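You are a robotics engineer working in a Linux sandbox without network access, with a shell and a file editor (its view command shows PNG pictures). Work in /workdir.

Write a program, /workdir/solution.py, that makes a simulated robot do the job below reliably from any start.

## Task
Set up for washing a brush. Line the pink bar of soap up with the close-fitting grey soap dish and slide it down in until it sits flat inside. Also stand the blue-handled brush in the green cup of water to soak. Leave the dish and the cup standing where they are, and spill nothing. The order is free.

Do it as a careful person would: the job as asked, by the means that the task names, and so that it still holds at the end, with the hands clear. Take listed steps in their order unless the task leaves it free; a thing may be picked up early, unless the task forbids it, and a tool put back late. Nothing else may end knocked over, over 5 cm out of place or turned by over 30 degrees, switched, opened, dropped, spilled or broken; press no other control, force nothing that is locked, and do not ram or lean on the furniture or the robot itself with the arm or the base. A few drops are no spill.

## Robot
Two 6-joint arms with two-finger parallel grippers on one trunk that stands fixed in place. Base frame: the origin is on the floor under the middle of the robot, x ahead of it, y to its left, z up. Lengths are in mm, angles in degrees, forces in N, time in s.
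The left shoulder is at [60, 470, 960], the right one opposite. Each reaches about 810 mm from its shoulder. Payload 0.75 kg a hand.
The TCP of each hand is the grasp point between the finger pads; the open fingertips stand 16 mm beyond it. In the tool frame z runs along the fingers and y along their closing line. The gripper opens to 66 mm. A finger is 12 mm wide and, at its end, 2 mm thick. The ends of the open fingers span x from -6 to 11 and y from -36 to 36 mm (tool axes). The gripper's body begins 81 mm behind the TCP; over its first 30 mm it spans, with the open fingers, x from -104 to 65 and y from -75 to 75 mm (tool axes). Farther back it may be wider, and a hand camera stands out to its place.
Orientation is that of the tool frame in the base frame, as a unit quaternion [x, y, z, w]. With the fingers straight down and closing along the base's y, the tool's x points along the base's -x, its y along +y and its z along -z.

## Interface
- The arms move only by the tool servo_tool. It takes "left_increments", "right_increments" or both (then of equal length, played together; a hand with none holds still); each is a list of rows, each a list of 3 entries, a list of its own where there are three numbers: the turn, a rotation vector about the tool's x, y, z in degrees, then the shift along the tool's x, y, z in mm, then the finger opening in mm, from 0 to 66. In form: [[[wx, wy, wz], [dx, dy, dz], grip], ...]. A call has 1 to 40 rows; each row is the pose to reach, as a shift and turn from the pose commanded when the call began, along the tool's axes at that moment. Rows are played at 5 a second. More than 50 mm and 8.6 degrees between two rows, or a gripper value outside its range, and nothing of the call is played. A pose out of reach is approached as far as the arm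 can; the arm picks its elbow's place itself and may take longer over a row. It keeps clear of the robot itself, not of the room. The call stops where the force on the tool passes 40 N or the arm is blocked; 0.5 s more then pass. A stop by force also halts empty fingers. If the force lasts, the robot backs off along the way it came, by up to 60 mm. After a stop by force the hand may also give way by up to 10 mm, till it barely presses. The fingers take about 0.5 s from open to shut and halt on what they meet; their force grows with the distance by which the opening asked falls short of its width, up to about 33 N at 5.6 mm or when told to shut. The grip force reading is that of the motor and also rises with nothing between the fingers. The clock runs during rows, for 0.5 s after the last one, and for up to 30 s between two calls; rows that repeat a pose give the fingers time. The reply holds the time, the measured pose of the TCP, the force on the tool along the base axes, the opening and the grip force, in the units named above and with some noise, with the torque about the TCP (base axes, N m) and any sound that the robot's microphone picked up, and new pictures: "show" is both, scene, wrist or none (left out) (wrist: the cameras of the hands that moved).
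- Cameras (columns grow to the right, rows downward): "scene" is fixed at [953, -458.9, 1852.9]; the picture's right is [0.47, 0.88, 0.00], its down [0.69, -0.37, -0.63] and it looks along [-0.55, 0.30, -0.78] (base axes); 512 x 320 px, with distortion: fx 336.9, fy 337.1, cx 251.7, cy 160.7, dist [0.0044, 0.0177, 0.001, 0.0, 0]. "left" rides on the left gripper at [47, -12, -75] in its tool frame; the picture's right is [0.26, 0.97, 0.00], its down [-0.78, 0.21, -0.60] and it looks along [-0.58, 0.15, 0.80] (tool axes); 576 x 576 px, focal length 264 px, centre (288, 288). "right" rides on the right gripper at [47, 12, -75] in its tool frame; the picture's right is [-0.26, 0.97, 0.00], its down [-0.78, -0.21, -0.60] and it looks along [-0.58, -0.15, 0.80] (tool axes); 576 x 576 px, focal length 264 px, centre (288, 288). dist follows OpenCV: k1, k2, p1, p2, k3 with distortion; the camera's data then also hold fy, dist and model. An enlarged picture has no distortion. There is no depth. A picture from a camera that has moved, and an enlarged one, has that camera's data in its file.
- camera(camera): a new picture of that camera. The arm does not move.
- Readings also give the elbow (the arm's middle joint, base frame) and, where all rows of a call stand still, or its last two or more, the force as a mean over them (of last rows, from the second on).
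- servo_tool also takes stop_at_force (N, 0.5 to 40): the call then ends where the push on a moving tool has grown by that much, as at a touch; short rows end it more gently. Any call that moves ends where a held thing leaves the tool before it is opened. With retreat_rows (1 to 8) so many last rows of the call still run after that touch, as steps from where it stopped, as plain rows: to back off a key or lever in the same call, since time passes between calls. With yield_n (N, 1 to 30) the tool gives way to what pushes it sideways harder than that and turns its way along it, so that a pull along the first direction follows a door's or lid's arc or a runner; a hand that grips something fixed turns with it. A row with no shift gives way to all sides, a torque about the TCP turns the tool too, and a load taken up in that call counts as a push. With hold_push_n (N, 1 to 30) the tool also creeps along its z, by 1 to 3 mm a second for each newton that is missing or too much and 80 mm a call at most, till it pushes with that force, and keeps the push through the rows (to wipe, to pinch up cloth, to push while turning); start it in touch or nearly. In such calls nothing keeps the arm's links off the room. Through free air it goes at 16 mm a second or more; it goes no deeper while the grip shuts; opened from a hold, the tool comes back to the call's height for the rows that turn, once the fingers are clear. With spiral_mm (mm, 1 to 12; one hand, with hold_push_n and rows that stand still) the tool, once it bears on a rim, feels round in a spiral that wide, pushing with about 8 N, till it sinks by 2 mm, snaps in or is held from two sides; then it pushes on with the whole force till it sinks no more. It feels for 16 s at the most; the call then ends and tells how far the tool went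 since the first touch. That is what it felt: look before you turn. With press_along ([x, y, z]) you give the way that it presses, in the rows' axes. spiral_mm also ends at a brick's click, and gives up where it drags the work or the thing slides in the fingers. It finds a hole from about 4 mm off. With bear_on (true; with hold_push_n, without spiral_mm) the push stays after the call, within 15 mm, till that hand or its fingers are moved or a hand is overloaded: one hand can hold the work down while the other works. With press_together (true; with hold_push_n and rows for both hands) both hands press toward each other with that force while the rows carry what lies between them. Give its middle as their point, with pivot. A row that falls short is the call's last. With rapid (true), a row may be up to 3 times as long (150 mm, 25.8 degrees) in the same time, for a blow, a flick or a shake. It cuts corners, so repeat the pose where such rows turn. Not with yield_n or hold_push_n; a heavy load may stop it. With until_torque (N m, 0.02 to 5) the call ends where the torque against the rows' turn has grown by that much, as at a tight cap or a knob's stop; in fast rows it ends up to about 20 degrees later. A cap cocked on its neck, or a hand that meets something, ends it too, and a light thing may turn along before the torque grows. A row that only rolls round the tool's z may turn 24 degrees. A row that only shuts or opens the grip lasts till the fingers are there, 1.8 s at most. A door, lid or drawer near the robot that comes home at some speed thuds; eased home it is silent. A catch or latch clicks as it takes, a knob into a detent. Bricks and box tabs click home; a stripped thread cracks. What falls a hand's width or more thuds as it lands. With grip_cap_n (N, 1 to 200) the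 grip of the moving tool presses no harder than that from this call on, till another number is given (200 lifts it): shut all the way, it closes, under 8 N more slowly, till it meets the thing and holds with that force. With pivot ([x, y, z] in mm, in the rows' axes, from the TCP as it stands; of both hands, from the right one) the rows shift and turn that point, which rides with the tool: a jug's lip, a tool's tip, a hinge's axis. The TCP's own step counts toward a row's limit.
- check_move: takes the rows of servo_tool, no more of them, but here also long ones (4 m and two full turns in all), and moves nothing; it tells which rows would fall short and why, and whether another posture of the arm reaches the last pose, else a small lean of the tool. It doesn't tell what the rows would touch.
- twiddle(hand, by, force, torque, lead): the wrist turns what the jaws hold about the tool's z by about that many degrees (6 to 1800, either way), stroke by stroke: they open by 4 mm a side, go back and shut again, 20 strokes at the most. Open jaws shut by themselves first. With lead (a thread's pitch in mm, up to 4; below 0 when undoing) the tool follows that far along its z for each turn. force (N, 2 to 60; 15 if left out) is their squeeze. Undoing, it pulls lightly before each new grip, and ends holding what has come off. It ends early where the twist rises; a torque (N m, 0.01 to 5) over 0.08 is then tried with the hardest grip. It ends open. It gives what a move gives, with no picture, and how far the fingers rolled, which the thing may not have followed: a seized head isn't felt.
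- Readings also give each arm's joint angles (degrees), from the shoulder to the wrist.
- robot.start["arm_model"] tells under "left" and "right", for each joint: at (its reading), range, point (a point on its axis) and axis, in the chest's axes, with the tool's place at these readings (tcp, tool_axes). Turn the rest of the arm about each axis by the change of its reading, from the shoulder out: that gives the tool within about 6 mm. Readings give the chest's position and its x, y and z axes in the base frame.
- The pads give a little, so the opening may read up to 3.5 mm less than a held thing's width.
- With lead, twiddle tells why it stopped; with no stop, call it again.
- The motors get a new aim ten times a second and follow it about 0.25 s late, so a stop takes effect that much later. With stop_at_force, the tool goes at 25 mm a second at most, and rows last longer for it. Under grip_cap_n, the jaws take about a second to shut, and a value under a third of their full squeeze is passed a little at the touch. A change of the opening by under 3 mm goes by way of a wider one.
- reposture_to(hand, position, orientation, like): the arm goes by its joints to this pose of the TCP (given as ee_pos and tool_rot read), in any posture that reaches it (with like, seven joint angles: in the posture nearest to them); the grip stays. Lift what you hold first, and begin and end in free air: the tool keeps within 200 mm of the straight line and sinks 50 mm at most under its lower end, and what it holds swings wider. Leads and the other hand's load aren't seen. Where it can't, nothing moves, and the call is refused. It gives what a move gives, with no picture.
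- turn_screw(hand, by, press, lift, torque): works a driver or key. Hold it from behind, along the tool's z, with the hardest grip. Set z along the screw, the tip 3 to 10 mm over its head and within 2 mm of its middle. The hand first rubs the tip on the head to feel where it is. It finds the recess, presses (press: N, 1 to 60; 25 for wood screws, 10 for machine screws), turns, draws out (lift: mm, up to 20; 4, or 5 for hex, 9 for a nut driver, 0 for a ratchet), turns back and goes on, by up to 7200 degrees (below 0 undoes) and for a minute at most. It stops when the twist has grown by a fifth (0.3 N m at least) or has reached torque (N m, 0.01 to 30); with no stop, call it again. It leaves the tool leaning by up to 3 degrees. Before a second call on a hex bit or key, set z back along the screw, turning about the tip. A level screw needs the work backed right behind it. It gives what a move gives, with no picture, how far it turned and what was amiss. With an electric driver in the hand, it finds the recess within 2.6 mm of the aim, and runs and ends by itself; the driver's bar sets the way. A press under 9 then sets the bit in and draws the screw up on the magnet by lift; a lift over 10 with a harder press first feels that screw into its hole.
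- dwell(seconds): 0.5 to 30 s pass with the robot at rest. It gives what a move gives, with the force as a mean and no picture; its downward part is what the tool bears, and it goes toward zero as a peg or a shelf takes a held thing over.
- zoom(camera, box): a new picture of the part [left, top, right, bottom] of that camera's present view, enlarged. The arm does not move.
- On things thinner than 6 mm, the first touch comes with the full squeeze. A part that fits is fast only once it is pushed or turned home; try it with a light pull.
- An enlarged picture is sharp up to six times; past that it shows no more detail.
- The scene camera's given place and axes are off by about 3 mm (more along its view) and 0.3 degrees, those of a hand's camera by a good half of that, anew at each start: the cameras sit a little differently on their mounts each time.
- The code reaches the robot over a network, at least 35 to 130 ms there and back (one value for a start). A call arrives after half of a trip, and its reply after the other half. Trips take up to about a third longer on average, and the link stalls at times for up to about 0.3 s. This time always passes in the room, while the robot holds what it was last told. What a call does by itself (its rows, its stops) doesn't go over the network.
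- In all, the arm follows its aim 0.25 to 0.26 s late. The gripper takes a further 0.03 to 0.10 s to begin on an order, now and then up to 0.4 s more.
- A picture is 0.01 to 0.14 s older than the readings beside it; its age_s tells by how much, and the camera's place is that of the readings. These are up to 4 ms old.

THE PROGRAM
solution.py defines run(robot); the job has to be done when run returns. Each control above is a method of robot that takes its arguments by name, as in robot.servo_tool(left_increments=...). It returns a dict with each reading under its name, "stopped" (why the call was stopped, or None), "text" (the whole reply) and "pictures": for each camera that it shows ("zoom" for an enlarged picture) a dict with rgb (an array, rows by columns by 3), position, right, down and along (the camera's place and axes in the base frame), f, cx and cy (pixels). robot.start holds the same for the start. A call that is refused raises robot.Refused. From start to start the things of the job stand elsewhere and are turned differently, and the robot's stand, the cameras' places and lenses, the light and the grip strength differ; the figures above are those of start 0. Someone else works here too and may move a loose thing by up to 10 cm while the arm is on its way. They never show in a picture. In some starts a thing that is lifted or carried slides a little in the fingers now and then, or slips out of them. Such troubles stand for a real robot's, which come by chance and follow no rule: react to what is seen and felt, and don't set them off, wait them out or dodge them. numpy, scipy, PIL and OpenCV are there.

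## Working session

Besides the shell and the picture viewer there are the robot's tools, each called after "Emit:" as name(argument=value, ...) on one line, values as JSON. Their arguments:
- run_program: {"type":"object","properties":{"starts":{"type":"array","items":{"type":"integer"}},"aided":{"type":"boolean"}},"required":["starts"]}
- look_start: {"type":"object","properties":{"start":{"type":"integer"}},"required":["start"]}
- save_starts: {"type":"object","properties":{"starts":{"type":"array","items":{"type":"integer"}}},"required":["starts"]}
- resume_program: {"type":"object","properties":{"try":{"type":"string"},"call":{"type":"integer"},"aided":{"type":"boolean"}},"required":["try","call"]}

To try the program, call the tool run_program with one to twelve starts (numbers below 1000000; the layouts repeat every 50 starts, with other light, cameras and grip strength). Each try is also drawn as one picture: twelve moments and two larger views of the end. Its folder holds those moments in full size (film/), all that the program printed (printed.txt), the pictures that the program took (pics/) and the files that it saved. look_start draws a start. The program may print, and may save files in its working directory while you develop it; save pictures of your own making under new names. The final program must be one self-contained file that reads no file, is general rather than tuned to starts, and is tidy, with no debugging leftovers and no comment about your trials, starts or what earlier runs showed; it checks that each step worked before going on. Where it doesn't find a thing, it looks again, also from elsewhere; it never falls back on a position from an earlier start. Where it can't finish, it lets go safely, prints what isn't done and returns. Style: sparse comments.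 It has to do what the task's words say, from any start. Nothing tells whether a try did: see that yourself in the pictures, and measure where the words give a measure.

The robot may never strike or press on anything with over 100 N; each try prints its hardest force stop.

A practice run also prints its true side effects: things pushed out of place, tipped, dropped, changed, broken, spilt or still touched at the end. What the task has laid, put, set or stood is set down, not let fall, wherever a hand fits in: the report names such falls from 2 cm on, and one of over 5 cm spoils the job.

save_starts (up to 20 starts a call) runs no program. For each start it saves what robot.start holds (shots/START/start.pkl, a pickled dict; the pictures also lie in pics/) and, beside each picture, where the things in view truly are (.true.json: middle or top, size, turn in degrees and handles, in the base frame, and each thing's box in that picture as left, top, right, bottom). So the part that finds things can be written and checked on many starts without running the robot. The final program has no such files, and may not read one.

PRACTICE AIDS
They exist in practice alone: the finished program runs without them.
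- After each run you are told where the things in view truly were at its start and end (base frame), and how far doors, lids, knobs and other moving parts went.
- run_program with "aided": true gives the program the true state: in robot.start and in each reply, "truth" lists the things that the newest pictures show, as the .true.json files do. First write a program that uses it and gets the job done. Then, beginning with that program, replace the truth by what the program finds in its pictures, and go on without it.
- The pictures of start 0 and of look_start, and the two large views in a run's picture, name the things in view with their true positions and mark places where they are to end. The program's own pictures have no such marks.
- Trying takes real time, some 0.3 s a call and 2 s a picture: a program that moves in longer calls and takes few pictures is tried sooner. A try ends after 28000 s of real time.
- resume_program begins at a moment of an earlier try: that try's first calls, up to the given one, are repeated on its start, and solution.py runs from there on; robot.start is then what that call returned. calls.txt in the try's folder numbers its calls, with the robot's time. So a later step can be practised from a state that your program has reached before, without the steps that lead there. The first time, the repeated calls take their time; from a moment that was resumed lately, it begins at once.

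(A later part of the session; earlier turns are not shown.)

```bash
cd /workdir && cat dev/show.sh; cut -c1-210 runs/018_start5/dev.txt | sed -n 1,135p
```

```text
#!/bin/sh
# show.sh RUN from to [grep -v pattern]
awk -v a=$2 -v b=$3 '{ if (match($0,/#[0-9]+/)) n=substr($0,RSTART+1,RLENGTH-1)+0; if (n>=a && n<=b) print }' runs/$1/dev.txt | grep -v "${4:-follow}" | sed 's/ lag .* q / q /; s/located //; s/  */ /g; s/ pitch -*0.0 roll -*0.0//' | cut -c1-150
   #8 hand left located True off [ 0.9 -0.3  0.5 -6.5 -2.3 -2.1] [-7.0 10.9 -1.3] at [ 301.3  462.2 1154.8] 2.1s
   #9 hand right located False off [0.0 0.0 0.0 0.0 0.0 0.0] [0.0 0.0 0.0] at [ 302.9 -469.6 1156.1] 2.4s
   #9 detect cup [(1.15, [556.0, 164.0], 0)]
   #9 detect cup [(1.15, [555.0, 165.0], 0)]
   #9 detect cup [(1.15, [556.0, 164.0], 0)]
   #9 detect cup [(1.15, [555.0, 165.0], 0)]
   #10 detect cup [(1.15, [556.0, 164.0], 0)]
   #10 detect dish [(1.0, [455.0, -34.0], 56)]
   #10 detect dish [(1.0, [455.0, -33.0], 56)]
   #11 detect dish [(1.0, [455.0, -33.0], 56)]
   #12 detect soap [(1.0, [420.0, -212.0], 1)]
   #12 detect soap [(1.0, [420.0, -212.0], 1)]
   #12 detect soap [(0.3, [740.0, 416.0], 45)]
   #13 detect soap [(1.0, [420.0, -212.0], 1)]
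   #14 detect brush [(1.0, [443.0, 246.0], -125)]
   #14 detect brush [(1.0, [442.0, 245.0], -125)]
   #15 detect brush [(1.0, [442.0, 246.0], -125)]
#15 GRASP soap right tilt 15 at [ 420.0 -212.0  875.0] yaw 1.5 pitch -0.0 roll 0.0 0.0s
   #16 t12.0 follow right miss [-0.0 -0.2  0.2  1.3  0.8  1.6] lag [-0.13  0.30  0.52  0.18  0.45 -0.42] q [ 39.9  10.5  95.8 -10.6  62.1  42.3] F 13 gap 66.0
   #17 hand right located True off [ 0.2  0.1  0.1 -2.4  0.1  2.9] [-3.3  3.4 -0.3] at [ 420.6 -212.7  966.9] 3.3s
   #18 fit soap v2 sup 0.98 vis 1.95 [ 420.3 -212.1  875.0] yaw 1.1 pitch -0.0 roll 0.0 d [ 0.0  0.0 -0.4  0.3 -0.1  0.0]
   #19 t15.2 follow right miss [ 0.2 -0.0  0.2  0.1  0.4  1.0] lag [ 0.10  0.15 -0.17 -0.07  0.33 -0.10] q [ 39.2  13.9 101.6 -11.3  53.0  43.8] F 7 gap 66.0
   #20 hand right located True off [ 0.2  0.1  0.1 -2.3  0.2  2.7] [-3.0  3.9 -0.3] at [ 418.8 -211.2  914.3] 2.0s
   #21 fit soap v2 sup 0.98 vis 1.81 [ 420.1 -212.1  875.0] yaw 1.2 pitch -0.0 roll 0.0 d [ 0.0  0.0  0.1 -0.2  0.0  0.0]
   #22 t18.5 follow right miss [ 0.0 -0.1 -0.2  0.4 -1.0  0.6] lag [ 0.00  0.04 -0.04  0.08  0.30 -0.17] q [ 39.1  16.7 104.6 -12.6  47.4  45.8] F 8 gap 66.0
   #23 hand right located True off [ 0.2  0.1  0.1 -2.5  0.2  2.9] [-3.0  4.4 -0.3] at [ 419.5 -212.8  881.5] 3.0s
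   #24 fit soap v2 sup 0.96 vis 1.53 [ 419.8 -211.9  875.0] yaw 0.7 pitch -0.0 roll 0.0 d [ 0.0  0.0 -0.5 -0.3  0.2  0.0]
   #25 grip right 0 gap 53.5 force 27.2
   #26 t23.4 follow right miss [-0.1  0.5 -0.0 -2.9 -0.6 -1.1] lag [ 0.10  2.16  0.99  0.14 -0.01 -0.03] q [ 39.2  13.0 101.4 -11.3  54.6  44.0] F 10 gap 53.5
#26 PICKED soap gap 53.5
   #27 hand right located False off [ 0.2  0.1  0.1 -2.5  0.2  2.9] [-3.0  4.4 -0.3] at [ 416.7 -213.2  921.7] 3.2s
   #28 fit soap v1 sup 1.00 vis 0.83 [ 417.9 -214.0  913.6] yaw 0.8 pitch -2.6 roll -0.1 d [ 0.0 -3.1  0.2  1.1 -1.5 -2.2]
   #28 inhand [-0.9 -0.8 -8.1] yaw -0.0 pitch 12.1 roll 0.0
   #29 detect dish [(1.0, [455.0, -33.0], 56)]
   #29 fit dish v1 sup 0.83 vis 0.71 [454.7 -33.3 860.0] yaw 55.7 pitch -0.0 roll 0.0 d [ 0.0  0.0  0.0 -0.1 -0.1  0.0]
   STOPPED 30 stopped in row 11 (right hand): the held thing left the tool; the commanded pose is now the measured one
Setback with the soap: it slipped out.
   #31 grip right 66 gap 66.0 force 0.0
   #32 t34.5 follow right miss [ 0.4 -1.2 -1.0 -6.3 -5.9  5.8] lag [-1.64  0.03  1.00  0.69 -0.03 -0.97] q [ -1.8 -21.3  90.8   0.4 109.3  -0.7] F 10 gap 66.0
   #33 t35.9 follow right miss [ 0.3 -1.5 -1.5 -5.1 -5.8  6.9] lag [-1.84 -1.19  0.70  0.84  0.36 -0.85] q [ -1.7 -21.2  90.5   0.3 109.2  -0.1] F 9 gap 66.0
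   #34 t37.3 follow right miss [ 0.2 -0.6 -1.0 -4.4 -3.3  2.8] lag [-1.70 -1.35  0.11  0.98  0.46 -0.69] q [ -1.0 -20.8  91.0   0.2 109.2   0.1] F 8 gap 66.0
   #36 detect cup [(1.15, [556.0, 164.0], 0)]
   #36 fit cup v1 sup 1.00 vis 1.00 [555.6 164.3 860.0] yaw 0.0 pitch -0.0 roll 0.0 d [ 0.0  0.0  0.0 -0.0  0.0  0.0]
   #37 detect dish [(0.94, [455.0, -33.0], 56)]
   #37 fit dish v1 sup 0.82 vis 0.71 [454.7 -33.0 860.0] yaw 55.7 pitch -0.0 roll 0.0 d [ 0.0  0.0 -0.0  0.2  0.2  0.0]
   #39 detect soap [(1.0, [442.0, -126.0], 18)]
   #40 detect soap [(1.0, [442.0, -126.0], 18)]
   #42 detect brush [(1.0, [443.0, 246.0], -125)]
#42 GRASP soap right tilt 15 at [ 442.4 -125.6  875.0] yaw 17.9 pitch -0.0 roll 0.0 0.0s
   #43 t44.3 follow right miss [-0.1 -0.1 -0.0  2.1 -1.9 -0.8] lag [-0.46  0.26  1.02  0.25  0.11 -0.52] q [43.7 22.8 77.9 -7.2 65.9 28.0] F 18 gap 66.0
   #44 hand right located True off [ 0.2  0.1  0.1 -2.2  0.2  2.7] [-3.4  3.9 -0.3] at [ 442.2 -127.8  964.6] 4.2s
   #45 fit soap v2 sup 0.99 vis 1.89 [ 442.5 -125.4  874.9] yaw 17.7 pitch -0.4 roll -3.3 d [-3.3 -0.4 -0.2  0.2  0.1 -0.1]
   #46 t47.5 follow right miss [-0.1  0.5 -0.2 -2.7 -0.0 -1.8] lag [-0.24  0.25  0.11  0.53  0.34 -0.25] q [ 45.5  26.4  82.6 -11.3  59.7  32.4] F 4 gap 66.0
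   #47 t48.9 follow right miss [-0.3 -0.1  0.4  0.7  0.0 -0.5] lag [ 0.17  0.45  0.75  0.21  0.46 -0.04] q [ 45.4  26.6  82.1 -11.8  59.7  31.9] F 11 gap 66.0
   #48 hand right located True off [ 0.2  0.1  0.1 -2.4  0.1  2.9] [-3.3  4.0 -0.4] at [ 442.7 -125.8  912.8] 3.3s
   #49 fit soap v2 sup 0.99 vis 1.76 [ 442.7 -125.2  874.7] yaw 17.6 pitch -0.6 roll -3.5 d [-0.2 -0.2 -0.1  0.3  0.2 -0.3]
   #50 t52.2 follow right miss [ 1.0 -1.8  0.4  4.2  2.7 20.4] lag [-0.20 -1.48 -0.86 -0.26  1.06 -0.56] q [ 45.6  27.0  84.3 -13.2  55.0  33.6] F 27 gap 64.5
   #51 t53.8 follow right miss [ 1.8 -1.9  0.1  4.4  2.9 20.2] lag [ 0.02 -2.34 -0.80 -0.27  0.52 -0.64] q [ 45.4  26.7  84.9 -12.7  54.0  33.7] F 29 gap 64.8
   #52 hand right located True off [ 0.2  0.1  0.2 -2.5 -0.1  2.7] [-4.3  3.0 -0.4] at [ 445.0 -122.8  900.5] 4.8s
   #53 fit soap v2 sup 0.98 vis 1.62 [ 442.4 -125.7  874.8] yaw 18.3 pitch -0.4 roll -4.6 d [-1.1  0.1  0.7 -0.5 -0.4  0.1]
Setback with the soap: the fingers did not get round it.
   #54 t57.3 follow right miss [ 0.2  0.3 -0.2 -0.9  0.9  0.8] lag [ 0.02  2.66  0.62  0.25  0.01 -0.01] q [ 45.4  25.5  83.2 -11.9  56.8  32.7] F 9 gap 66.0
   #55 t62.3 follow right miss [-0.2 -0.4  0.1 -0.7 -0.5  0.9] lag [ 0.09  1.20  0.76 -0.10 -0.21 -0.15] q [  0.0 -20.1  90.8  -0.2 109.0  -0.2] F 10 gap 66.0
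   #57 detect cup [(1.15, [556.0, 164.0], 0)]
   #57 fit cup v1 sup 1.00 vis 1.00 [555.6 164.3 860.0] yaw 0.0 pitch -0.0 roll 0.0 d [0.0 0.0 0.0 0.0 0.0 0.0]
   #58 detect dish [(1.0, [458.0, -28.0], 56)]
   #58 fit dish v1 sup 0.87 vis 0.71 [458.3 -28.4 860.0] yaw 56.2 pitch -0.0 roll 0.0 d [ 0.0  0.0  0.5  5.8 -0.5  0.0]
   #60 detect soap [(1.0, [442.0, -126.0], 18)]
   #62 detect brush [(1.0, [442.0, 246.0], -125)]
#62 GRASP soap right tilt 15 at [ 442.5 -125.6  875.0] yaw 17.9 pitch -0.0 roll 0.0 0.0s
   #63 t69.1 follow right miss [-0.1 -0.1 -0.2  0.3 -1.6  0.0] lag [-0.25  0.04  1.21  0.11  0.18 -0.10] q [43.9 23.0 77.4 -7.3 66.3 28.3] F 18 gap 66.0
   #64 hand right located True off [ 0.2  0.1  0.1 -2.2  0.2  2.6] [-3.2  3.7 -0.3] at [ 441.5 -127.0  965.7] 5.2s
   #65 fit soap v2 sup 0.98 vis 1.89 [ 442.7 -125.4  875.0] yaw 17.5 pitch -0.4 roll -2.9 d [-2.9 -0.4 -0.5  0.3  0.1  0.0]
   #66 t72.3 follow right miss [-0.3  0.5  0.1 -1.6 -1.6 -4.0] lag [-0.28  0.28  0.24  0.36  0.22 -0.36] q [ 45.2  26.5  82.8 -11.0  59.3  31.9] F 5 gap 66.0
   #67 t73.9 follow right miss [ 0.3 -0.5 -0.2  1.3  1.8  3.5] lag [-0.12  2.57  0.72 -0.02  0.22  0.12] q [ 45.4  26.2  82.0 -11.5  59.3  32.5] F 9 gap 66.0
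   #68 t75.6 follow right miss [ 0.2  0.2  0.5 -0.2  1.1 -0.4] lag [ 0.07  0.36  0.05  0.27  0.12 -0.43] q [ 45.2  26.4  82.3 -10.7  59.2  31.4] F 5 gap 66.0
   #69 hand right located True off [ 0.2  0.1  0.1 -2.6 -0.0  2.9] [-3.9  3.4 -0.4] at [ 441.8 -124.7  913.1] 3.8s
   #70 fit soap v2 sup 0.99 vis 1.77 [ 442.5 -125.4  874.7] yaw 17.8 pitch -0.5 roll -4.0 d [-1.1 -0.1  0.3 -0.3  0.0 -0.3]
   #71 t78.6 follow right miss [ 1.2 -1.4  0.7  2.8  3.7 18.8] lag [-0.04 -1.35 -0.66  0.12  0.62 -0.72] q [ 45.7  27.3  84.0 -13.0  55.3  33.1] F 25 gap 65.0
   #72 t80.2 follow right miss [ 1.6 -1.6  0.1  3.0  3.9 18.5] lag [ 0.16 -2.01 -0.86  0.02  0.40 -0.52] q [ 45.7  27.2  84.3 -13.1  54.8  33.8] F 26 gap 65.0
   #73 hand right located True off [ 0.2  0.1  0.2 -2.5 -0.0  2.7] [-4.2  2.7 -0.3] at [ 443.6 -122.2  899.0] 2.8s
   #74 fit soap v2 sup 1.00 vis 1.63 [ 442.3 -125.7  874.8] yaw 18.2 pitch -0.5 roll -4.4 d [-0.5 -0.0  0.4 -0.2 -0.2  0.1]
Setback with the soap: the fingers did not get round it.
   #75 t83.7 follow right miss [-0.1 -0.1 -0.4  1.5 -2.1  0.1] lag [-0.04  2.59  0.84 -0.09 -0.21  0.08] q [ 45.5  25.9  82.7 -12.8  57.8  33.1] F 8 gap 66.0
   #76 t88.7 follow right miss [-0.3 -0.1 -0.0  0.6 -0.1  0.3] lag [ 0.34  1.50  0.71 -0.30 -0.25  0.13] q [  0.2 -19.7  90.6  -0.3 109.1   0.1] F 10 gap 66.0
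   #78 detect cup [(1.15, [556.0, 164.0], 0)]
   #78 fit cup v1 sup 1.00 vis 1.00 [555.6 164.3 860.0] yaw 0.0 pitch -0.0 roll 0.0 d [0.0 0.0 0.0 0.0 0.0 0.0]
   #79 detect dish [(1.0, [460.0, -25.0], 58)]
   #79 fit dish v1 sup 0.83 vis 0.70 [459.9 -24.8 860.0] yaw 57.6 pitch -0.0 roll 0.0 d [0.0 0.0 1.4 3.9 0.7 0.0]
   #81 detect soap [(1.0, [442.0, -126.0], 18)]
   #83 detect brush [(1.0, [443.0, 246.0], -125)]
#83 GRASP soap right tilt 15 at [ 442.4 -125.6  875.0] yaw 18.0 pitch -0.0 roll 0.0 0.0s
   #84 t95.5 follow right miss [-0.3  0.1 -0.1  0.7  0.5  1.2] lag [-0.10  0.52  0.19  0.14  1.00 -0.23] q [44.1 23.5 76.4 -7.3 67.1 28.2] F 19 gap 66.0
   #85 hand right located True off [ 0.2  0.1  0.1 -2.5  0.1  2.7] [-3.8  3.6 -0.3] at [ 441.8 -124.6  966.6] 3.9s
   #86 fit soap v2 sup 1.00 vis 1.90 [ 442.6 -125.4  875.1] yaw 17.8 pitch -0.0 roll -3.4 d [-3.4 -0.0 -0.2  0.2  0.1  0.1]
   #87 t98.5 follow right miss [ 0.6 -0.3  0.2  2.2  0.4  0.5] lag [-0.34  0.35 -0.06  0.42  0.07 -0.61] q [ 45.0  26.6  81.8 -11.1  59.4  31.3] F 8 gap 66.0
   #88 t99.9 follow right miss [-0.3  0.1 -0.4 -0.6 -1.2 -2.1] lag [-0.23  0.51  0.58  0.09 -0.18  0.03] q [ 45.3  26.8  81.9 -11.6  60.2  32.2] F 14 gap 66.0
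   #89 t101.5 follow right miss [ 0.2 -0.1  0.2 -1.5  1.8  1.1] lag [-0.03  2.51  0.62 -0.23  0.14  0.26] q [ 45.5  26.5  81.8 -11.3  60.0  31.7] F 8 gap 66.0
   #90 hand right located True off [ 0.2  0.1  0.1 -2.4  0.2  2.8] [-3.3  3.8 -0.3] at [ 440.1 -123.9  914.4] 4.0s
   #91 fit soap v2 sup 1.00 vis 1.78 [ 442.5 -125.3  874.7] yaw 17.7 pitch -0.7 roll -3.5 d [-0.1 -0.6 -0.1 -0.1  0.2 -0.4]
   #92 t105.2 follow right miss [ 0.4 -0.4  0.5  0.6  1.2  5.4] lag [-0.03 -0.09 -0.18  0.36  0.18 -0.75] q [ 45.5  28.1  85.2 -12.5  54.2  33.1] F 12 gap 65.5
   #93 t106.7 follow right miss [ 0.4 -0.2  0.2  0.3  0.8  4.5] lag [-0.03 -0.34 -0.22  0.49  0.28 -0.89] q [ 45.5  28.2  85.2 -12.5  54.3  33.4] F 15 gap 65.5
   #94 hand right located True off [ 0.2  0.2  0.1 -2.5 -0.0  2.9] [-3.4  3.7 -0.4] at [ 442.1 -124.5  884.6] 3.1s
   #95 fit soap v2 sup 0.97 vis 1.57 [ 442.6 -125.4  874.8] yaw 17.9 pitch -0.4 roll -4.0 d [-0.5  0.3  0.2  0.1 -0.1  0.1]
   #96 grip right 0 gap 53.0 force 26.6
   #97 t111.8 follow right miss [-0.5  0.6 -0.1 -1.4 -1.0 -2.9] lag [ 0.07  2.87  0.54 -0.08  0.30  0.19] q [ 45.6  26.0  81.4 -12.0  61.0  32.4] F 11 gap 53.0
#97 PICKED soap gap 53.0
   #98 hand right located False off [ 0.2  0.2  0.1 -2.5 -0.0  2.9] [-3.4  3.7 -0.4] at [ 441.1 -125.7  921.6] 2.7s
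   #99 fit soap v1 sup 0.98 vis 0.83 [ 442.6 -126.3  911.3] yaw 18.5 pitch -2.7 roll -4.2 d [-0.0 -3.1  0.5  1.5 -0.2 -2.8]
   #99 inhand [ -1.6  -0.4 -10.3] yaw 0.9 pitch 12.8 roll -0.2
   #100 detect dish [(1.0, [461.0, -25.0], 58)]
   #100 fit dish v1 sup 0.95 vis 0.38 [460.5 -25.4 860.0] yaw 58.3 pitch -0.0 roll 0.0 d [ 0.0  0.0  0.7 -0.2 -0.8  0.0]
   #101 t115.6 follow right miss [ -0.7   0.8   0.1  -1.2   0.8 -10.4] lag [-0.11  0.98  0.17 -0.03  0.38  0.22] q [ 46.7  46.2  46.1   3.0  76.3 -11.2] F 20 gap 53.0
   #102 t117.2 follow right miss [-0.4  0.0  0.5 -0.6  0.0 -3.3] lag [ 0.21  3.41 -0.18  0.19  0.16 -0.18] q [ 46.7  45.3  46.5   2.7  76.1 -11.6] F 26 gap 53.0
   #103 hand right located True off [ 0.2  0.1  0.1 -2.3  0.4  2.8] [-3.6  3.6 -0.3] at [457.4 -26.3 924.3] 3.0s
   #104 fit soap v1 sup 0.93 vis 0.83 [457.7 -26.2 914.2] yaw 58.8 pitch 0.8 roll -0.0 d [ 0.0  0.1 -0.3 -0.5  0.2  0.2]
   #104 inhand [ -1.9  -0.2 -10.0] yaw 0.6 pitch 12.9 roll -0.3
   #104 fit dish v2 sup 0.91 vis 0.94 [459.9 -23.6 860.0] yaw 58.7 pitch -0.0 roll 0.0 d [0.0 0.0 0.4 1.2 1.5 0.0]
   #105 t120.2 follow right miss [-0.9  0.6 -0.1 -0.8 -2.7 -5.6] lag [ 0.11  0.83 -0.14 -0.25  0.74  0.24] q [ 46.6  46.0  48.0   2.9  74.5 -11.8] F 6 gap 53.0
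   #106 t121.8 follow right miss [-0.2 -0.1 -0.0  0.6 -1.2 -1.6] lag [ 0.11  3.28  0.16 -0.38  0.30  0.20] q [ 46.6  45.5  48.3   2.9  73.7 -11.9] F 25 gap 53.0
   #107 t123.2 follow right miss [ 0.3 -0.1  0.0  0.0  0.1  1.7] lag [ 0.11  2.98  0.60 -0.11  0.02  0.10] q [ 46.6  45.2  48.3   3.3  73.6 -12.0] F 20 gap 53.0
   #108 hand right located True off [ 0.3  0.1  0.1 -2.4  0.4  2.9] [-3.9  3.7 -0.3] at [459.3 -23.4 916.2] 2.9s
   #109 fit soap v1 sup 0.93 vis 0.83 [459.7 -23.1 906.0] yaw 58.4 pitch -0.3 roll 0.0 d [ 0.0  0.1 -0.3  0.1 -0.0 -0.0]
   #109 inhand [ -1.9  -0.3 -10.0] yaw 0.3 pitch 13.0 roll -0.4
   #109 fit dish v2 sup 0.90 vis 0.91 [459.4 -23.7 860.0] yaw 59.1 pitch -0.0 roll 0.0 d [ 0.0  0.0  0.3 -0.3  0.3  0.0]
   #110 t126.0 follow right miss [ 0.0 -0.1 -0.1 -0.4 -0.2  0.5] lag [ 0.11  0.45  0.22 -0.24  0.15  0.37] q [ 46.7  45.4  50.3   3.2  71.6 -12.6] F 6 gap 53.0
   #111 hand right located True off [ 0.3  0.1  0.1 -2.4  0.3  2.8] [-4.1  3.4 -0.3] at [458.7 -24.5 903.8] 2.9s
   #112 fit soap v1 sup 0.90 vis 0.83 [459.2 -24.4 893.7] yaw 58.5 pitch -0.4 roll -0.1 d [-0.0 -0.3 -0.5 -0.0 -0.2  0.0]
   #112 inhand [-1.9 -0.4 -9.9] yaw -0.2 pitch 12.7 roll -0.5
   #112 fit dish v2 sup 0.90 vis 1.05 [460.0 -24.0 860.0] yaw 58.5 pitch -0.0 roll 0.0 d [ 0.0  0.0 -0.6  0.1 -0.6  0.0]
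   #113 t128.6 follow right miss [ 0.2 -0.2 -0.1  0.7  0.1  0.4] lag [ 0.01  0.37  0.52 -0.18 -0.23  0.28] q [ 46.6  46.2  50.6   3.3  70.5 -12.8] F 10 gap 53.0
   #114 grip right 61 gap 61.0 force 0.1
   #115 t133.2 follow right miss [ 0.1 -0.3 -0.6  0.1  0.2  2.3] lag [ 0.11  3.06  0.51 -0.08  0.03 -0.09] q [ 46.7  42.8  44.6   2.9  78.0 -12.0] F 11 gap 61.0
#115 RELEASED
   #116 hand right located True off [ 0.2  0.1  0.2 -2.4  0.3  2.8] [-3.9  3.5 -0.3] at [459.0 -25.2 959.4] 3.3s
```

View /workdir/runs/018_start5/film.png

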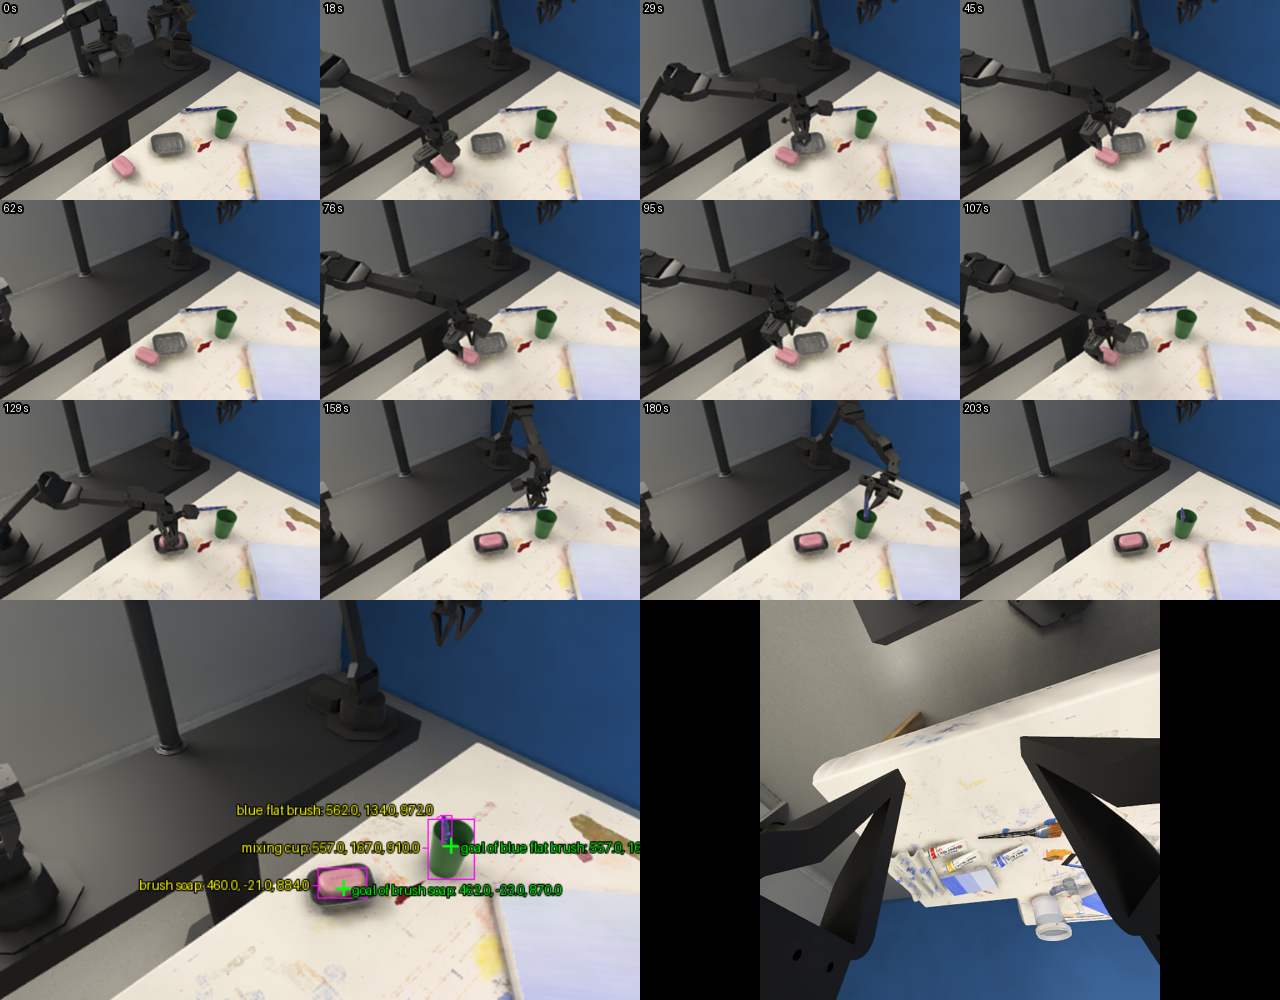

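Emit:
run_program(starts=[24,26,27,28,30,31,32,34,36,38,39,40])

```text
start 24: the program ran to its end; ended at 140 s after 117 calls; force stops 0; side effects: none; picture: runs/019_start24/film.png
truly, at the start (base frame, mm): brush soap middle [451.0, -408.0, 875.0], turned 172.0 degrees; soap dish top [526.0, -49.0, 870.0], turned 52.0 degrees; blue flat brush middle [402.0, 159.0, 866.0], turned -84.0 degrees; mixing cup middle [559.0, 288.0, 910.0], turned -124.0 degrees; blue flat brush bristles middle [412.0, 55.0, 864.0], turned to 0.4 degrees (shut 0.0, open 55.0); soap dish middle [526.0, -49.0, 872.0], turned 52.0 degrees
truly, at the end (base frame, mm): brush soap middle [526.0, -50.0, 884.0], turned -129.0 degrees; soap dish top [526.0, -49.0, 870.0], turned 52.0 degrees; blue flat brush middle [558.0, 255.0, 972.0], turned 89.0 degrees; mixing cup middle [559.0, 288.0, 910.0], turned -123.0 degrees
truly, parts that move: blue flat brush bristles turns from 0 (shut) to 55 (open) degrees: 0.4 at the start, 0 to 0.5 on the way, 0.5 at the end; wide flat brush bristles turns from 0 (shut) to 55 (open) degrees: 0.6 at the start, 0.6 to 0.6 on the way, 0.6 at the end
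Setback with the brush: the brush is not where it was.
Done: the soap lies in the dish and the brush stands in the cup.
cpu 16 calls 117

start 26: the program ran to its end; ended at 176 s after 148 calls; force stops 0; side effects: none; picture: runs/019_start26/film.png
truly, at the start (base frame, mm): brush soap middle [519.0, -287.0, 875.0], turned -142.0 degrees; soap dish top [445.0, -74.0, 870.0], turned -157.0 degrees; blue flat brush middle [428.0, 204.0, 866.0], turned -77.0 degrees; mixing cup middle [596.0, 307.0, 910.0], turned -176.0 degrees; soap dish middle [445.0, -74.0, 872.0], turned -157.0 degrees; blue flat brush bristles middle [451.0, 102.0, 864.0], turned to 0.4 degrees (shut 0.0, open 55.0)
truly, at the end (base frame, mm): brush soap middle [444.0, -76.0, 884.0], turned -157.0 degrees; soap dish top [445.0, -74.0, 870.0], turned -157.0 degrees; blue flat brush middle [609.0, 277.0, 973.0], turned 118.0 degrees; mixing cup middle [596.0, 307.0, 910.0], turned -176.0 degrees
truly, parts that move: blue flat brush bristles turns from 0 (shut) to 55 (open) degrees: 0.4 at the start, 0 to 0.4 on the way, 0.4 at the end; wide flat brush bristles turns from 0 (shut) to 55 (open) degrees: 0.6 at the start, 0.6 to 0.6 on the way, 0.6 at the end; mist bottle button slides from 0 (shut) to 6 (open) mm: -0 at the start, -0 to -0 on the way, -0 at the end
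Setback with the soap: it slipped out.
Setback with the soap: the soap is not where it was.
Done: the soap lies in the dish and the brush stands in the cup.
cpu 21 calls 148

start 27: the program ran to its end; ended at 116 s after 104 calls; force stops 0; side effects: none; picture: runs/019_start27/film.png
truly, at the start (base frame, mm): brush soap middle [564.0, -316.0, 875.0], turned -112.0 degrees; soap dish top [514.0, 34.0, 870.0], turned -102.0 degrees; blue flat brush middle [397.0, -41.0, 866.0], turned 73.0 degrees; mixing cup middle [512.0, 319.0, 910.0], turned 81.0 degrees; blue flat brush bristles middle [428.0, 60.0, 864.0], turned to 0.4 degrees (shut 0.0, open 55.0); soap dish middle [514.0, 34.0, 872.0], turned -102.0 degrees
truly, at the end (base frame, mm): brush soap middle [516.0, 34.0, 884.0], turned -101.0 degrees; soap dish top [514.0, 34.0, 870.0], turned -102.0 degrees; blue flat brush middle [511.0, 286.0, 972.0], turned 88.0 degrees; mixing cup middle [512.0, 319.0, 910.0], turned 81.0 degrees
truly, parts that move: blue flat brush bristles turns from 0 (shut) to 55 (open) degrees: 0.4 at the start, 0 to 0.4 on the way, 0.3 at the end; wide flat brush bristles turns from 0 (shut) to 55 (open) degrees: 0.6 at the start, 0.6 to 0.6 on the way, 0.6 at the end; mist bottle button slides from 0 (shut) to 6 (open) mm: -0 at the start, -0 to -0 on the way, -0 at the end
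Done: the soap lies in the dish and the brush stands in the cup.
cpu 15 calls 104

start 28: the program ran to its end; ended at 123 s after 108 calls; force stops 0; side effects: none; picture: runs/019_start28/film.png
truly, at the start (base frame, mm): brush soap middle [416.0, -265.0, 875.0], turned 120.0 degrees; soap dish top [529.0, -205.0, 870.0], turned -93.0 degrees; blue flat brush middle [436.0, -6.0, 866.0], turned 85.0 degrees; mixing cup middle [508.0, 190.0, 910.0], turned 65.0 degrees; soap dish middle [529.0, -205.0, 872.0], turned -93.0 degrees; blue flat brush bristles middle [445.0, 99.0, 864.0], turned to 0.4 degrees (shut 0.0, open 55.0)
truly, at the end (base frame, mm): brush soap middle [530.0, -204.0, 884.0], turned -92.0 degrees; soap dish top [529.0, -205.0, 870.0], turned -93.0 degrees; blue flat brush middle [495.0, 159.0, 972.0], turned 68.0 degrees; mixing cup middle [508.0, 190.0, 910.0], turned 65.0 degrees
truly, parts that move: blue flat brush bristles turns from 0 (shut) to 55 (open) degrees: 0.4 at the start, -9.2 to 0.6 on the way, 0.6 at the end; wide flat brush bristles turns from 0 (shut) to 55 (open) degrees: 0.6 at the start, 0.6 to 0.6 on the way, 0.6 at the end
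Done: the soap lies in the dish and the brush stands in the cup.
cpu 13 calls 108

start 30: the program ran to its end; ended at 133 s after 120 calls; force stops 0; side effects: none; picture: runs/019_start30/film.png
truly, at the start (base frame, mm): brush soap middle [534.0, -445.0, 875.0], turned -164.0 degrees; soap dish top [496.0, -157.0, 870.0], turned -146.0 degrees; blue flat brush middle [504.0, 37.0, 866.0], turned -106.0 degrees; mixing cup middle [552.0, 312.0, 910.0], turned 108.0 degrees; soap dish middle [496.0, -157.0, 872.0], turned -146.0 degrees; blue flat brush bristles middle [475.0, -64.0, 864.0], turned to 0.4 degrees (shut 0.0, open 55.0)
truly, at the end (base frame, mm): brush soap middle [496.0, -156.0, 884.0], turned -148.0 degrees; soap dish top [496.0, -157.0, 870.0], turned -146.0 degrees; blue flat brush middle [562.0, 280.0, 972.0], turned 108.0 degrees; mixing cup middle [552.0, 312.0, 910.0], turned 108.0 degrees
truly, parts that move: blue flat brush bristles turns from 0 (shut) to 55 (open) degrees: 0.4 at the start, 0 to 0.4 on the way, 0.3 at the end; wide flat brush bristles turns from 0 (shut) to 55 (open) degrees: 0.6 at the start, 0.6 to 0.6 on the way, 0.6 at the end; mist bottle button slides from 0 (shut) to 6 (open) mm: -0 at the start, -0 to -0 on the way, -0 at the end
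Setback with the soap: the soap is not where it was.
Done: the soap lies in the dish and the brush stands in the cup.
cpu 20 calls 120

start 31: the program ran to its end; ended at 119 s after 104 calls; force stops 0; side effects: none; picture: runs/019_start31/film.png
truly, at the start (base frame, mm): brush soap middle [525.0, -219.0, 875.0], turned -69.0 degrees; soap dish top [400.0, -69.0, 870.0], turned -44.0 degrees; blue flat brush middle [439.0, 68.0, 866.0], turned 158.0 degrees; mixing cup middle [489.0, 201.0, 910.0], turned 69.0 degrees; blue flat brush bristles middle [341.0, 107.0, 864.0], turned to 0.4 degrees (shut 0.0, open 55.0); soap dish middle [400.0, -69.0, 872.0], turned -44.0 degrees
truly, at the end (base frame, mm): brush soap middle [402.0, -69.0, 884.0], turned -43.0 degrees; soap dish top [400.0, -69.0, 870.0], turned -44.0 degrees; blue flat brush middle [474.0, 172.0, 972.0], turned 64.0 degrees; mixing cup middle [489.0, 201.0, 910.0], turned 69.0 degrees; wide flat brush middle [620.0, -498.0, 866.0], turned 83.0 degrees
truly, parts that move: blue flat brush bristles turns from 0 (shut) to 55 (open) degrees: 0.4 at the start, 0 to 2.6 on the way, 0.2 at the end; wide flat brush bristles turns from 0 (shut) to 55 (open) degrees: 0.6 at the start, 0.6 to 0.6 on the way, 0.6 at the end; mist bottle button slides from 0 (shut) to 6 (open) mm: -0 at the start, -0 to -0 on the way, -0 at the end
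Done: the soap lies in the dish and the brush stands in the cup.
cpu 15 calls 104

start 32: the program ran to its end; ended at 120 s after 103 calls; force stops 0; side effects: none; picture: runs/019_start32/film.png
truly, at the start (base frame, mm): brush soap middle [558.0, -432.0, 875.0], turned 105.0 degrees; soap dish top [445.0, -37.0, 870.0], turned -12.0 degrees; blue flat brush middle [408.0, 285.0, 866.0], turned -87.0 degrees; mixing cup middle [565.0, 310.0, 910.0], turned -11.0 degrees; blue flat brush bristles middle [415.0, 181.0, 864.0], turned to 0.4 degrees (shut 0.0, open 55.0); soap dish middle [445.0, -37.0, 872.0], turned -12.0 degrees
truly, at the end (base frame, mm): brush soap middle [445.0, -35.0, 884.0], turned 166.0 degrees; soap dish top [445.0, -36.0, 870.0], turned -13.0 degrees; blue flat brush middle [569.0, 277.0, 972.0], turned 99.0 degrees; mixing cup middle [565.0, 310.0, 910.0], turned -11.0 degrees
truly, parts that move: blue flat brush bristles turns from 0 (shut) to 55 (open) degrees: 0.4 at the start, -22.6 to 0.5 on the way, 0.5 at the end; wide flat brush bristles turns from 0 (shut) to 55 (open) degrees: 0.6 at the start, 0.6 to 0.6 on the way, 0.6 at the end; mist bottle button slides from 0 (shut) to 6 (open) mm: -0 at the start, -0 to -0 on the way, -0 at the end
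Done: the soap lies in the dish and the brush stands in the cup.
cpu 16 calls 103

start 34: the program ran to its end; ended at 116 s after 104 calls; force stops 0; side effects: none; picture: runs/019_start34/film.png
truly, at the start (base frame, mm): brush soap middle [417.0, -278.0, 875.0], turned -117.0 degrees; soap dish top [424.0, -102.0, 870.0], turned -128.0 degrees; blue flat brush middle [410.0, 211.0, 866.0], turned -84.0 degrees; mixing cup middle [561.0, 152.0, 910.0], turned -103.0 degrees; blue flat brush bristles middle [422.0, 107.0, 864.0], turned to 0.4 degrees (shut 0.0, open 55.0); soap dish middle [424.0, -102.0, 872.0], turned -128.0 degrees
truly, at the end (base frame, mm): brush soap middle [426.0, -101.0, 884.0], turned -133.0 degrees; soap dish top [424.0, -102.0, 870.0], turned -128.0 degrees; blue flat brush middle [572.0, 121.0, 973.0], turned 113.0 degrees; mixing cup middle [561.0, 152.0, 910.0], turned -103.0 degrees
truly, parts that move: blue flat brush bristles turns from 0 (shut) to 55 (open) degrees: 0.4 at the start, -15 to 0.4 on the way, 0.3 at the end; wide flat brush bristles turns from 0 (shut) to 55 (open) degrees: 0.6 at the start, 0.6 to 0.6 on the way, 0.6 at the end
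Done: the soap lies in the dish and the brush stands in the cup.
cpu 16 calls 104

start 36: the program ran to its end; ended at 219 s after 170 calls; force stops 0; side effects: none; picture: runs/019_start36/film.png
truly, at the start (base frame, mm): brush soap middle [523.0, -197.0, 875.0], turned 153.0 degrees; soap dish top [526.0, 9.0, 870.0], turned -79.0 degrees; blue flat brush middle [404.0, 170.0, 866.0], turned -169.0 degrees; mixing cup middle [511.0, 294.0, 910.0], turned 56.0 degrees; blue flat brush bristles middle [301.0, 150.0, 864.0], turned to 0.4 degrees (shut 0.0, open 55.0); soap dish middle [526.0, 9.0, 872.0], turned -79.0 degrees
truly, at the end (base frame, mm): brush soap middle [524.0, 10.0, 884.0], turned 102.0 degrees; soap dish top [526.0, 9.0, 870.0], turned -78.0 degrees; blue flat brush middle [505.0, 261.0, 972.0], turned 79.0 degrees; mixing cup middle [511.0, 294.0, 910.0], turned 56.0 degrees; wide flat brush middle [620.0, -498.0, 866.0], turned 83.0 degrees
truly, parts that move: blue flat brush bristles turns from 0 (shut) to 55 (open) degrees: 0.4 at the start, 0 to 0.4 on the way, 0.4 at the end; wide flat brush bristles turns from 0 (shut) to 55 (open) degrees: 0.6 at the start, 0.6 to 0.6 on the way, 0.6 at the end; mist bottle button slides from 0 (shut) to 6 (open) mm: -0 at the start, -0 to -0 on the way, -0 at the end
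Setback with the soap: the soap is not where it was.
Done: the soap lies in the dish and the brush stands in the cup.
cpu 33 calls 170

start 38: the program ran to its end; ended at 133 s after 115 calls; force stops 0; side effects: none; picture: runs/019_start38/film.png
truly, at the start (base frame, mm): brush soap middle [509.0, -386.0, 875.0], turned 5.0 degrees; soap dish top [408.0, -14.0, 870.0], turned -99.0 degrees; blue flat brush middle [380.0, 194.0, 866.0], turned -90.0 degrees; mixing cup middle [499.0, 220.0, 910.0], turned 40.0 degrees; blue flat brush bristles middle [380.0, 89.0, 864.0], turned to 0.4 degrees (shut 0.0, open 55.0); soap dish middle [408.0, -14.0, 872.0], turned -99.0 degrees
truly, at the end (base frame, mm): brush soap middle [409.0, -13.0, 884.0], turned -99.0 degrees; soap dish top [408.0, -14.0, 870.0], turned -99.0 degrees; blue flat brush middle [532.0, 219.0, 972.0], turned 178.0 degrees; mixing cup middle [499.0, 220.0, 910.0], turned 40.0 degrees; wide flat brush middle [620.0, -498.0, 866.0], turned 83.0 degrees
truly, parts that move: blue flat brush bristles turns from 0 (shut) to 55 (open) degrees: 0.4 at the start, -10.4 to 0.4 on the way, 0.4 at the end; wide flat brush bristles turns from 0 (shut) to 55 (open) degrees: 0.6 at the start, 0.6 to 0.6 on the way, 0.6 at the end; mist bottle button slides from 0 (shut) to 6 (open) mm: -0 at the start, -0 to -0 on the way, -0 at the end
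Setback with the soap: the soap is not where it was.
Done: the soap lies in the dish and the brush stands in the cup.
cpu 17 calls 115

start 39: the program ran to its end; ended at 197 s after 165 calls; force stops 0; side effects: none; picture: runs/019_start39/film.png
truly, at the start (base frame, mm): brush soap middle [580.0, -384.0, 875.0], turned -76.0 degrees; soap dish top [529.0, -56.0, 870.0], turned 95.0 degrees; blue flat brush middle [474.0, 75.0, 866.0], turned 167.0 degrees; mixing cup middle [549.0, 249.0, 910.0], turned -176.0 degrees; blue flat brush bristles middle [371.0, 97.0, 864.0], turned to 0.4 degrees (shut 0.0, open 55.0); soap dish middle [529.0, -56.0, 872.0], turned 95.0 degrees
truly, at the end (base frame, mm): brush soap middle [529.0, -57.0, 884.0], turned 93.0 degrees; soap dish top [529.0, -56.0, 870.0], turned 95.0 degrees; blue flat brush middle [559.0, 217.0, 972.0], turned 108.0 degrees; mixing cup middle [550.0, 249.0, 910.0], turned -176.0 degrees
truly, parts that move: blue flat brush bristles turns from 0 (shut) to 55 (open) degrees: 0.4 at the start, -11.8 to 0.4 on the way, 0.3 at the end; wide flat brush bristles turns from 0 (shut) to 55 (open) degrees: 0.6 at the start, 0.6 to 0.6 on the way, 0.6 at the end; mist bottle button slides from 0 (shut) to 6 (open) mm: -0 at the start, -0 to -0 on the way, -0 at the end
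Coming in afresh with the brush: the cup is not where it was.
Setback with the brush: the cup is not where it was.
Done: the soap lies in the dish and the brush stands in the cup.
cpu 23 calls 165

start 40: the program ran to its end; ended at 209 s after 166 calls; force stops 0; side effects: none; picture: runs/019_start40/film.png
truly, at the start (base frame, mm): brush soap middle [485.0, -215.0, 875.0], turned 157.0 degrees; soap dish top [473.0, -10.0, 870.0], turned 109.0 degrees; blue flat brush middle [536.0, 305.0, 866.0], turned -94.0 degrees; mixing cup middle [618.0, 112.0, 910.0], turned -58.0 degrees; soap dish middle [473.0, -10.0, 872.0], turned 109.0 degrees; blue flat brush bristles middle [530.0, 200.0, 864.0], turned to 0.4 degrees (shut 0.0, open 55.0)
truly, at the end (base frame, mm): brush soap middle [476.0, -12.0, 884.0], turned -74.0 degrees; soap dish top [473.0, -13.0, 870.0], turned 109.0 degrees; blue flat brush middle [651.0, 107.0, 973.0], turned 169.0 degrees; mixing cup middle [618.0, 112.0, 910.0], turned -58.0 degrees
truly, parts that move: blue flat brush bristles turns from 0 (shut) to 55 (open) degrees: 0.4 at the start, 0 to 0.4 on the way, 0.4 at the end; wide flat brush bristles turns from 0 (shut) to 55 (open) degrees: 0.6 at the start, 0.6 to 0.6 on the way, 0.6 at the end
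Setback with the soap: the soap is not where it was.
Setback with the soap: it slipped out.
Setback with the soap: it slipped out.
Done: the soap lies in the dish and the brush stands in the cup.
cpu 20 calls 166
```

```bash
cd /workdir && dev/show.sh 019_start39 60 135 "follow\|inhand"; echo; dev/show.sh 019_start36 0 170 "follow\|inhand\|fit\|hand \|detect"
```

```text
 #62 grip left 34 gap 34.0 force 0.0
 #63 hand left True off [ 0.5 0.1 0.0 0.7 -1.3 -1.5] [ 1.3 2.1 -0.3] at [508.9 82.7 961.4] 2.8s
 #64 fit brush v2 sup 0.98 vis 1.47 [504.4 77.0 866.5] yaw 167.4 d [ 0.0 0.0 0.5 -0.1 0.1 0.0]
 #68 hand left True off [ 0.5 0.0 -0.1 0.6 -1.3 -1.4] [ 1.5 2.5 -0.2] at [498.7 78.6 899.5] 2.8s
 #69 fit brush v2 sup 0.99 vis 1.46 [504.5 77.2 866.5] yaw 167.4 d [ 0.0 0.0 -0.0 -0.0 -0.2 0.0]
 #72 hand left False off [ 0.5 0.0 -0.1 0.6 -1.3 -1.4] [ 1.5 2.5 -0.2] at [499.0 77.8 877.2] 1.7s
 #72 fit brush v1 sup 0.99 vis 0.93 [503.9 77.1 866.1] yaw 167.5 pitch 0.1 roll 0.0 d [ 0.0 0.1 0.1 0.5 0.2 -0.4]
 #73 grip left 0 gap 12.4 force 33.0
#74 PICKED brush gap 12.4
 #75 hand left True off [ 0.5 0.0 -0.1 0.5 -1.0 -1.4] [ 2.4 1.5 -0.1] at [498.8 78.5 918.9] 1.9s
 #76 fit brush v2 sup 0.99 vis 0.94 [502.9 77.4 909.4] yaw 167.5 pitch 2.5 roll -0.3 d [ 0.0 2.8 -0.3 1.2 0.3 2.0]
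 #77 detect cup [(0.92, [559.0, 256.0], 0)]
 #77 fit cup v1 sup 0.92 vis 1.00 [559.2 255.5 860.0] yaw 0.0 d [ 0.0 0.0 0.0 0.0 -0.0 0.0]
 #80 hand left False off [ 0.5 0.0 -0.1 0.5 -1.0 -1.4] [ 2.4 1.5 -0.1] at [ 558.5 234.9 1133.1] 2.4s
 #81 fit brush v1 sup 1.00 vis 0.41 [ 558.5 222.4 1136.0] yaw 89.5 pitch 66.8 roll -0.2 d [ 0.0 -4.9 -0.3 -2.8 -0.2 -1.3]
 #81 fit cup v1 sup 0.48 vis 0.50 [550.5 250.8 860.0] yaw 0.0 d [ 0.0 0.0 0.0 -8.7 -4.7 0.0]
 #81 fit cup v1 sup 0.46 vis 0.50 [550.5 250.8 860.0] yaw 0.0 d [ 0.0 0.0 0.0 -8.7 -4.7 0.0]
Coming in afresh with the brush: the cup is not where it was.
 #82 detect cup [(0.52, [550.0, 249.0], 0)]
 #82 fit cup v1 sup 0.37 vis 0.51 [550.2 249.3 860.0] yaw 0.0 d [ 0.0 0.0 0.0 -9.0 -6.2 0.0]
 #89 detect cup [(0.48, [550.0, 249.0], 0)]
 #90 detect cup [(0.48, [550.0, 249.0], 0)]
 #90 fit cup v1 sup 0.33 vis 0.51 [550.2 249.1 860.0] yaw 0.0 d [ 0.0 0.0 0.0 -9.0 -6.4 0.0]
 #92 hand right True off [ 0.0 0.5 0.2 -1.0 0.6 2.6] [11.3 12.3 0.1] at [ 390.6 -327.8 1108.2] 2.4s
 #94 hand right True off [-0.2 0.3 -0.0 -0.6 1.5 2.3] [13.1 11.4 0.6] at [ 388.8 -85.9 1118.8] 2.7s
Setback with the brush: the cup is not where it was.
#95 REST [490.0 180.0 866.5] yaw 120.0 cost 0.7 0.0s
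 #97 hand left True off [ 0.6 0.1 -0.0 0.3 -1.2 -1.0] [ 3.1 2.2 -0.3] at [488.5 186.4 920.3] 2.1s
 #98 fit brush v2 sup 0.98 vis 1.06 [489.6 184.4 912.1] yaw 120.3 pitch 2.5 roll -0.1 d [0.0 2.1 0.8 5.3 0.1 2.2]
 #101 hand left True off [ 0.5 0.1 -0.2 0.8 -0.1 -1.2] [ 5.7 -0.4 0.0] at [490.7 181.5 890.5] 1.6s
 #102 fit brush v2 sup 0.95 vis 1.10 [492.2 178.3 880.1] yaw 119.8 pitch 1.8 roll -0.3 d [-0.0 3.0 0.3 -1.9 0.2 -2.1]
 #105 grip left 44 gap 44.2 force 0.1
#106 RELEASED
 #109 grip left 66 gap 66.0 force 0.0
 #116 detect cup [(0.91, [560.0, 255.0], 0)]
 #116 detect cup [(0.9, [560.0, 255.0], 0)]
 #117 detect cup [(0.91, [560.0, 255.0], 0)]
 #118 detect dish [(1.0, [539.0, -50.0], 95)]
 #118 fit dish v1 sup 0.88 vis 1.00 [538.8 -49.8 860.0] yaw 95.0 d [0.0 0.0 0.0 0.0 0.0 0.0]
 #119 fit soap v1 sup 1.00 vis 1.00 [539.1 -50.4 885.0] yaw 92.9 pitch -1.0 roll 0.6 d [ 0.6 -1.0 -2.0 -0.7 -0.2 1.0]
#119 HOME? soap True [-0.7 -0.2 25.0] yaw -2.0 pitch -1.0 roll 0.6
 #121 detect brush [(1.0, [491.0, 179.0], 119)]
#121 GRASP brush left tilt 20 at [491.0 179.4 866.5] yaw 119.2 0.1s
 #123 grip left 34 gap 34.0 force 0.1
 #124 hand left True off [ 0.6 0.1 -0.2 0.7 -0.9 -1.3] [ 3.7 1.7 -0.2] at [492.7 177.3 965.0] 1.6s
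 #125 fit brush v2 sup 0.95 vis 1.52 [492.8 177.1 866.5] yaw 119.5 d [ 0.0 0.0 0.3 -2.8 -0.4 0.0]
 #129 hand left True off [ 0.5 0.1 -0.1 0.7 -0.9 -1.5] [ 3.3 1.5 -0.3] at [492.6 175.3 905.2] 2.3s
 #130 fit brush v2 sup 0.96 vis 1.36 [493.1 176.4 866.5] yaw 119.6 d [ 0.0 0.0 0.1 -0.8 0.1 0.0]
 #132 hand left True off [ 0.5 0.1 -0.1 0.8 -0.9 -1.5] [ 3.0 2.0 -0.3] at [494.0 175.8 879.8] 2.1s
 #133 fit brush v2 sup 0.99 vis 1.34 [493.1 176.4 866.5] yaw 119.6 d [ 0.0 0.0 0.0 -0.0 -0.1 0.0]
 #134 grip left 0 gap 12.1 force 33.0
#135 PICKED brush gap 12.1

#19 GRASP soap right tilt -10 at [ 523.6 -197.3 875.0] yaw 153.0 5.1s
Setback with the soap: the soap is not where it was.
#38 GRASP soap right tilt -15 at [ 551.2 -135.0 875.0] yaw 147.2 5.2s
 #52 grip right 0 gap 52.9 force 32.8
#53 PICKED soap gap 52.9
#56 REST [ 385.0 -100.0 875.0] yaw 140.0 cost 2.1 3.1s
 #66 grip right 61 gap 60.9 force 0.1
#67 RELEASED
 #71 grip right 66 gap 65.9 force 0.1
#77 GRASP soap left tilt -35 at [ 384.4 -100.2 875.0] yaw 138.7 0.0s
 #95 grip left 0 gap 53.3 force 32.1
#96 PICKED soap gap 53.3
 #116 grip left 61 gap 61.5 force 0.1
#117 RELEASED
#119 HOME? soap True [ 0.8 2.5 24.9] yaw 2.2 pitch 0.0 roll 0.5
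 #123 grip left 66 gap 65.9 force 0.0
#126 HOME? soap True [ 0.8 0.9 25.2] yaw 0.3 pitch -0.6 roll -1.9
#128 GRASP brush left tilt 10 at [425.2 172.5 866.5] yaw -168.7 0.2s
 #131 grip left 34 gap 34.0 force 0.0
 #139 grip left 0 gap 12.3 force 32.5
#140 PICKED brush gap 12.3
 #160 grip left 44 gap 44.2 force 0.2
#161 RELEASED
#163 HOME? brush True [ -6.6 -37.4 131.9] yaw 80.0 pitch 64.0 roll 0.0
 #166 grip left 66 gap 65.9 force 0.1
#169 HOME? soap True [ 0.7 0.9 25.3] yaw 0.5 pitch -0.5 roll -2.3
#170 HOME? brush True [-13.0 -35.6 131.9] yaw 70.0 pitch 64.0 roll 0.0
Done: the soap lies in the dish and the brush stands in the cup.
```

```bash
cd /workdir && cat dev/one.py && python dev/one.py 019_start39:cup:77,81,82 2>&1 | tail -5
```

```text
"""python dev/one.py RUN filter calls... [--cur]: large tiles of chosen calls"""
import sys; sys.path.insert(0,'dev')
from replay import *
cur='--cur' in sys.argv; a=[x for x in sys.argv[1:] if x!='--cur']
ims=[]
for spec in a:
    run,filt,calls=spec.split(':'); calls=list(map(int,calls.split(',')))
    G=load('runs/'+run,cur); seen=set()
    def hook(kind,th,views,Ts):
        n=G['N'][0]
        if n in calls and all(f in kind+th.name for f in filt.split(',')) and Ts:
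            for v in views:
                if (n,id(v),th.name,kind) not in seen: seen.add((n,id(v),th.name,kind)); ims.append(tile(G,th,v,Ts[:1],f'{run} {n} {kind} {th.name}',560))
    G['HOOK'].append(hook)
    with contextlib.redirect_stdout(io.StringIO()):
        try: G['run'](Fake('runs/'+run,max(calls)))
        except End: pass
print(len(ims)); montage(ims[:9],cols=3)
5
```

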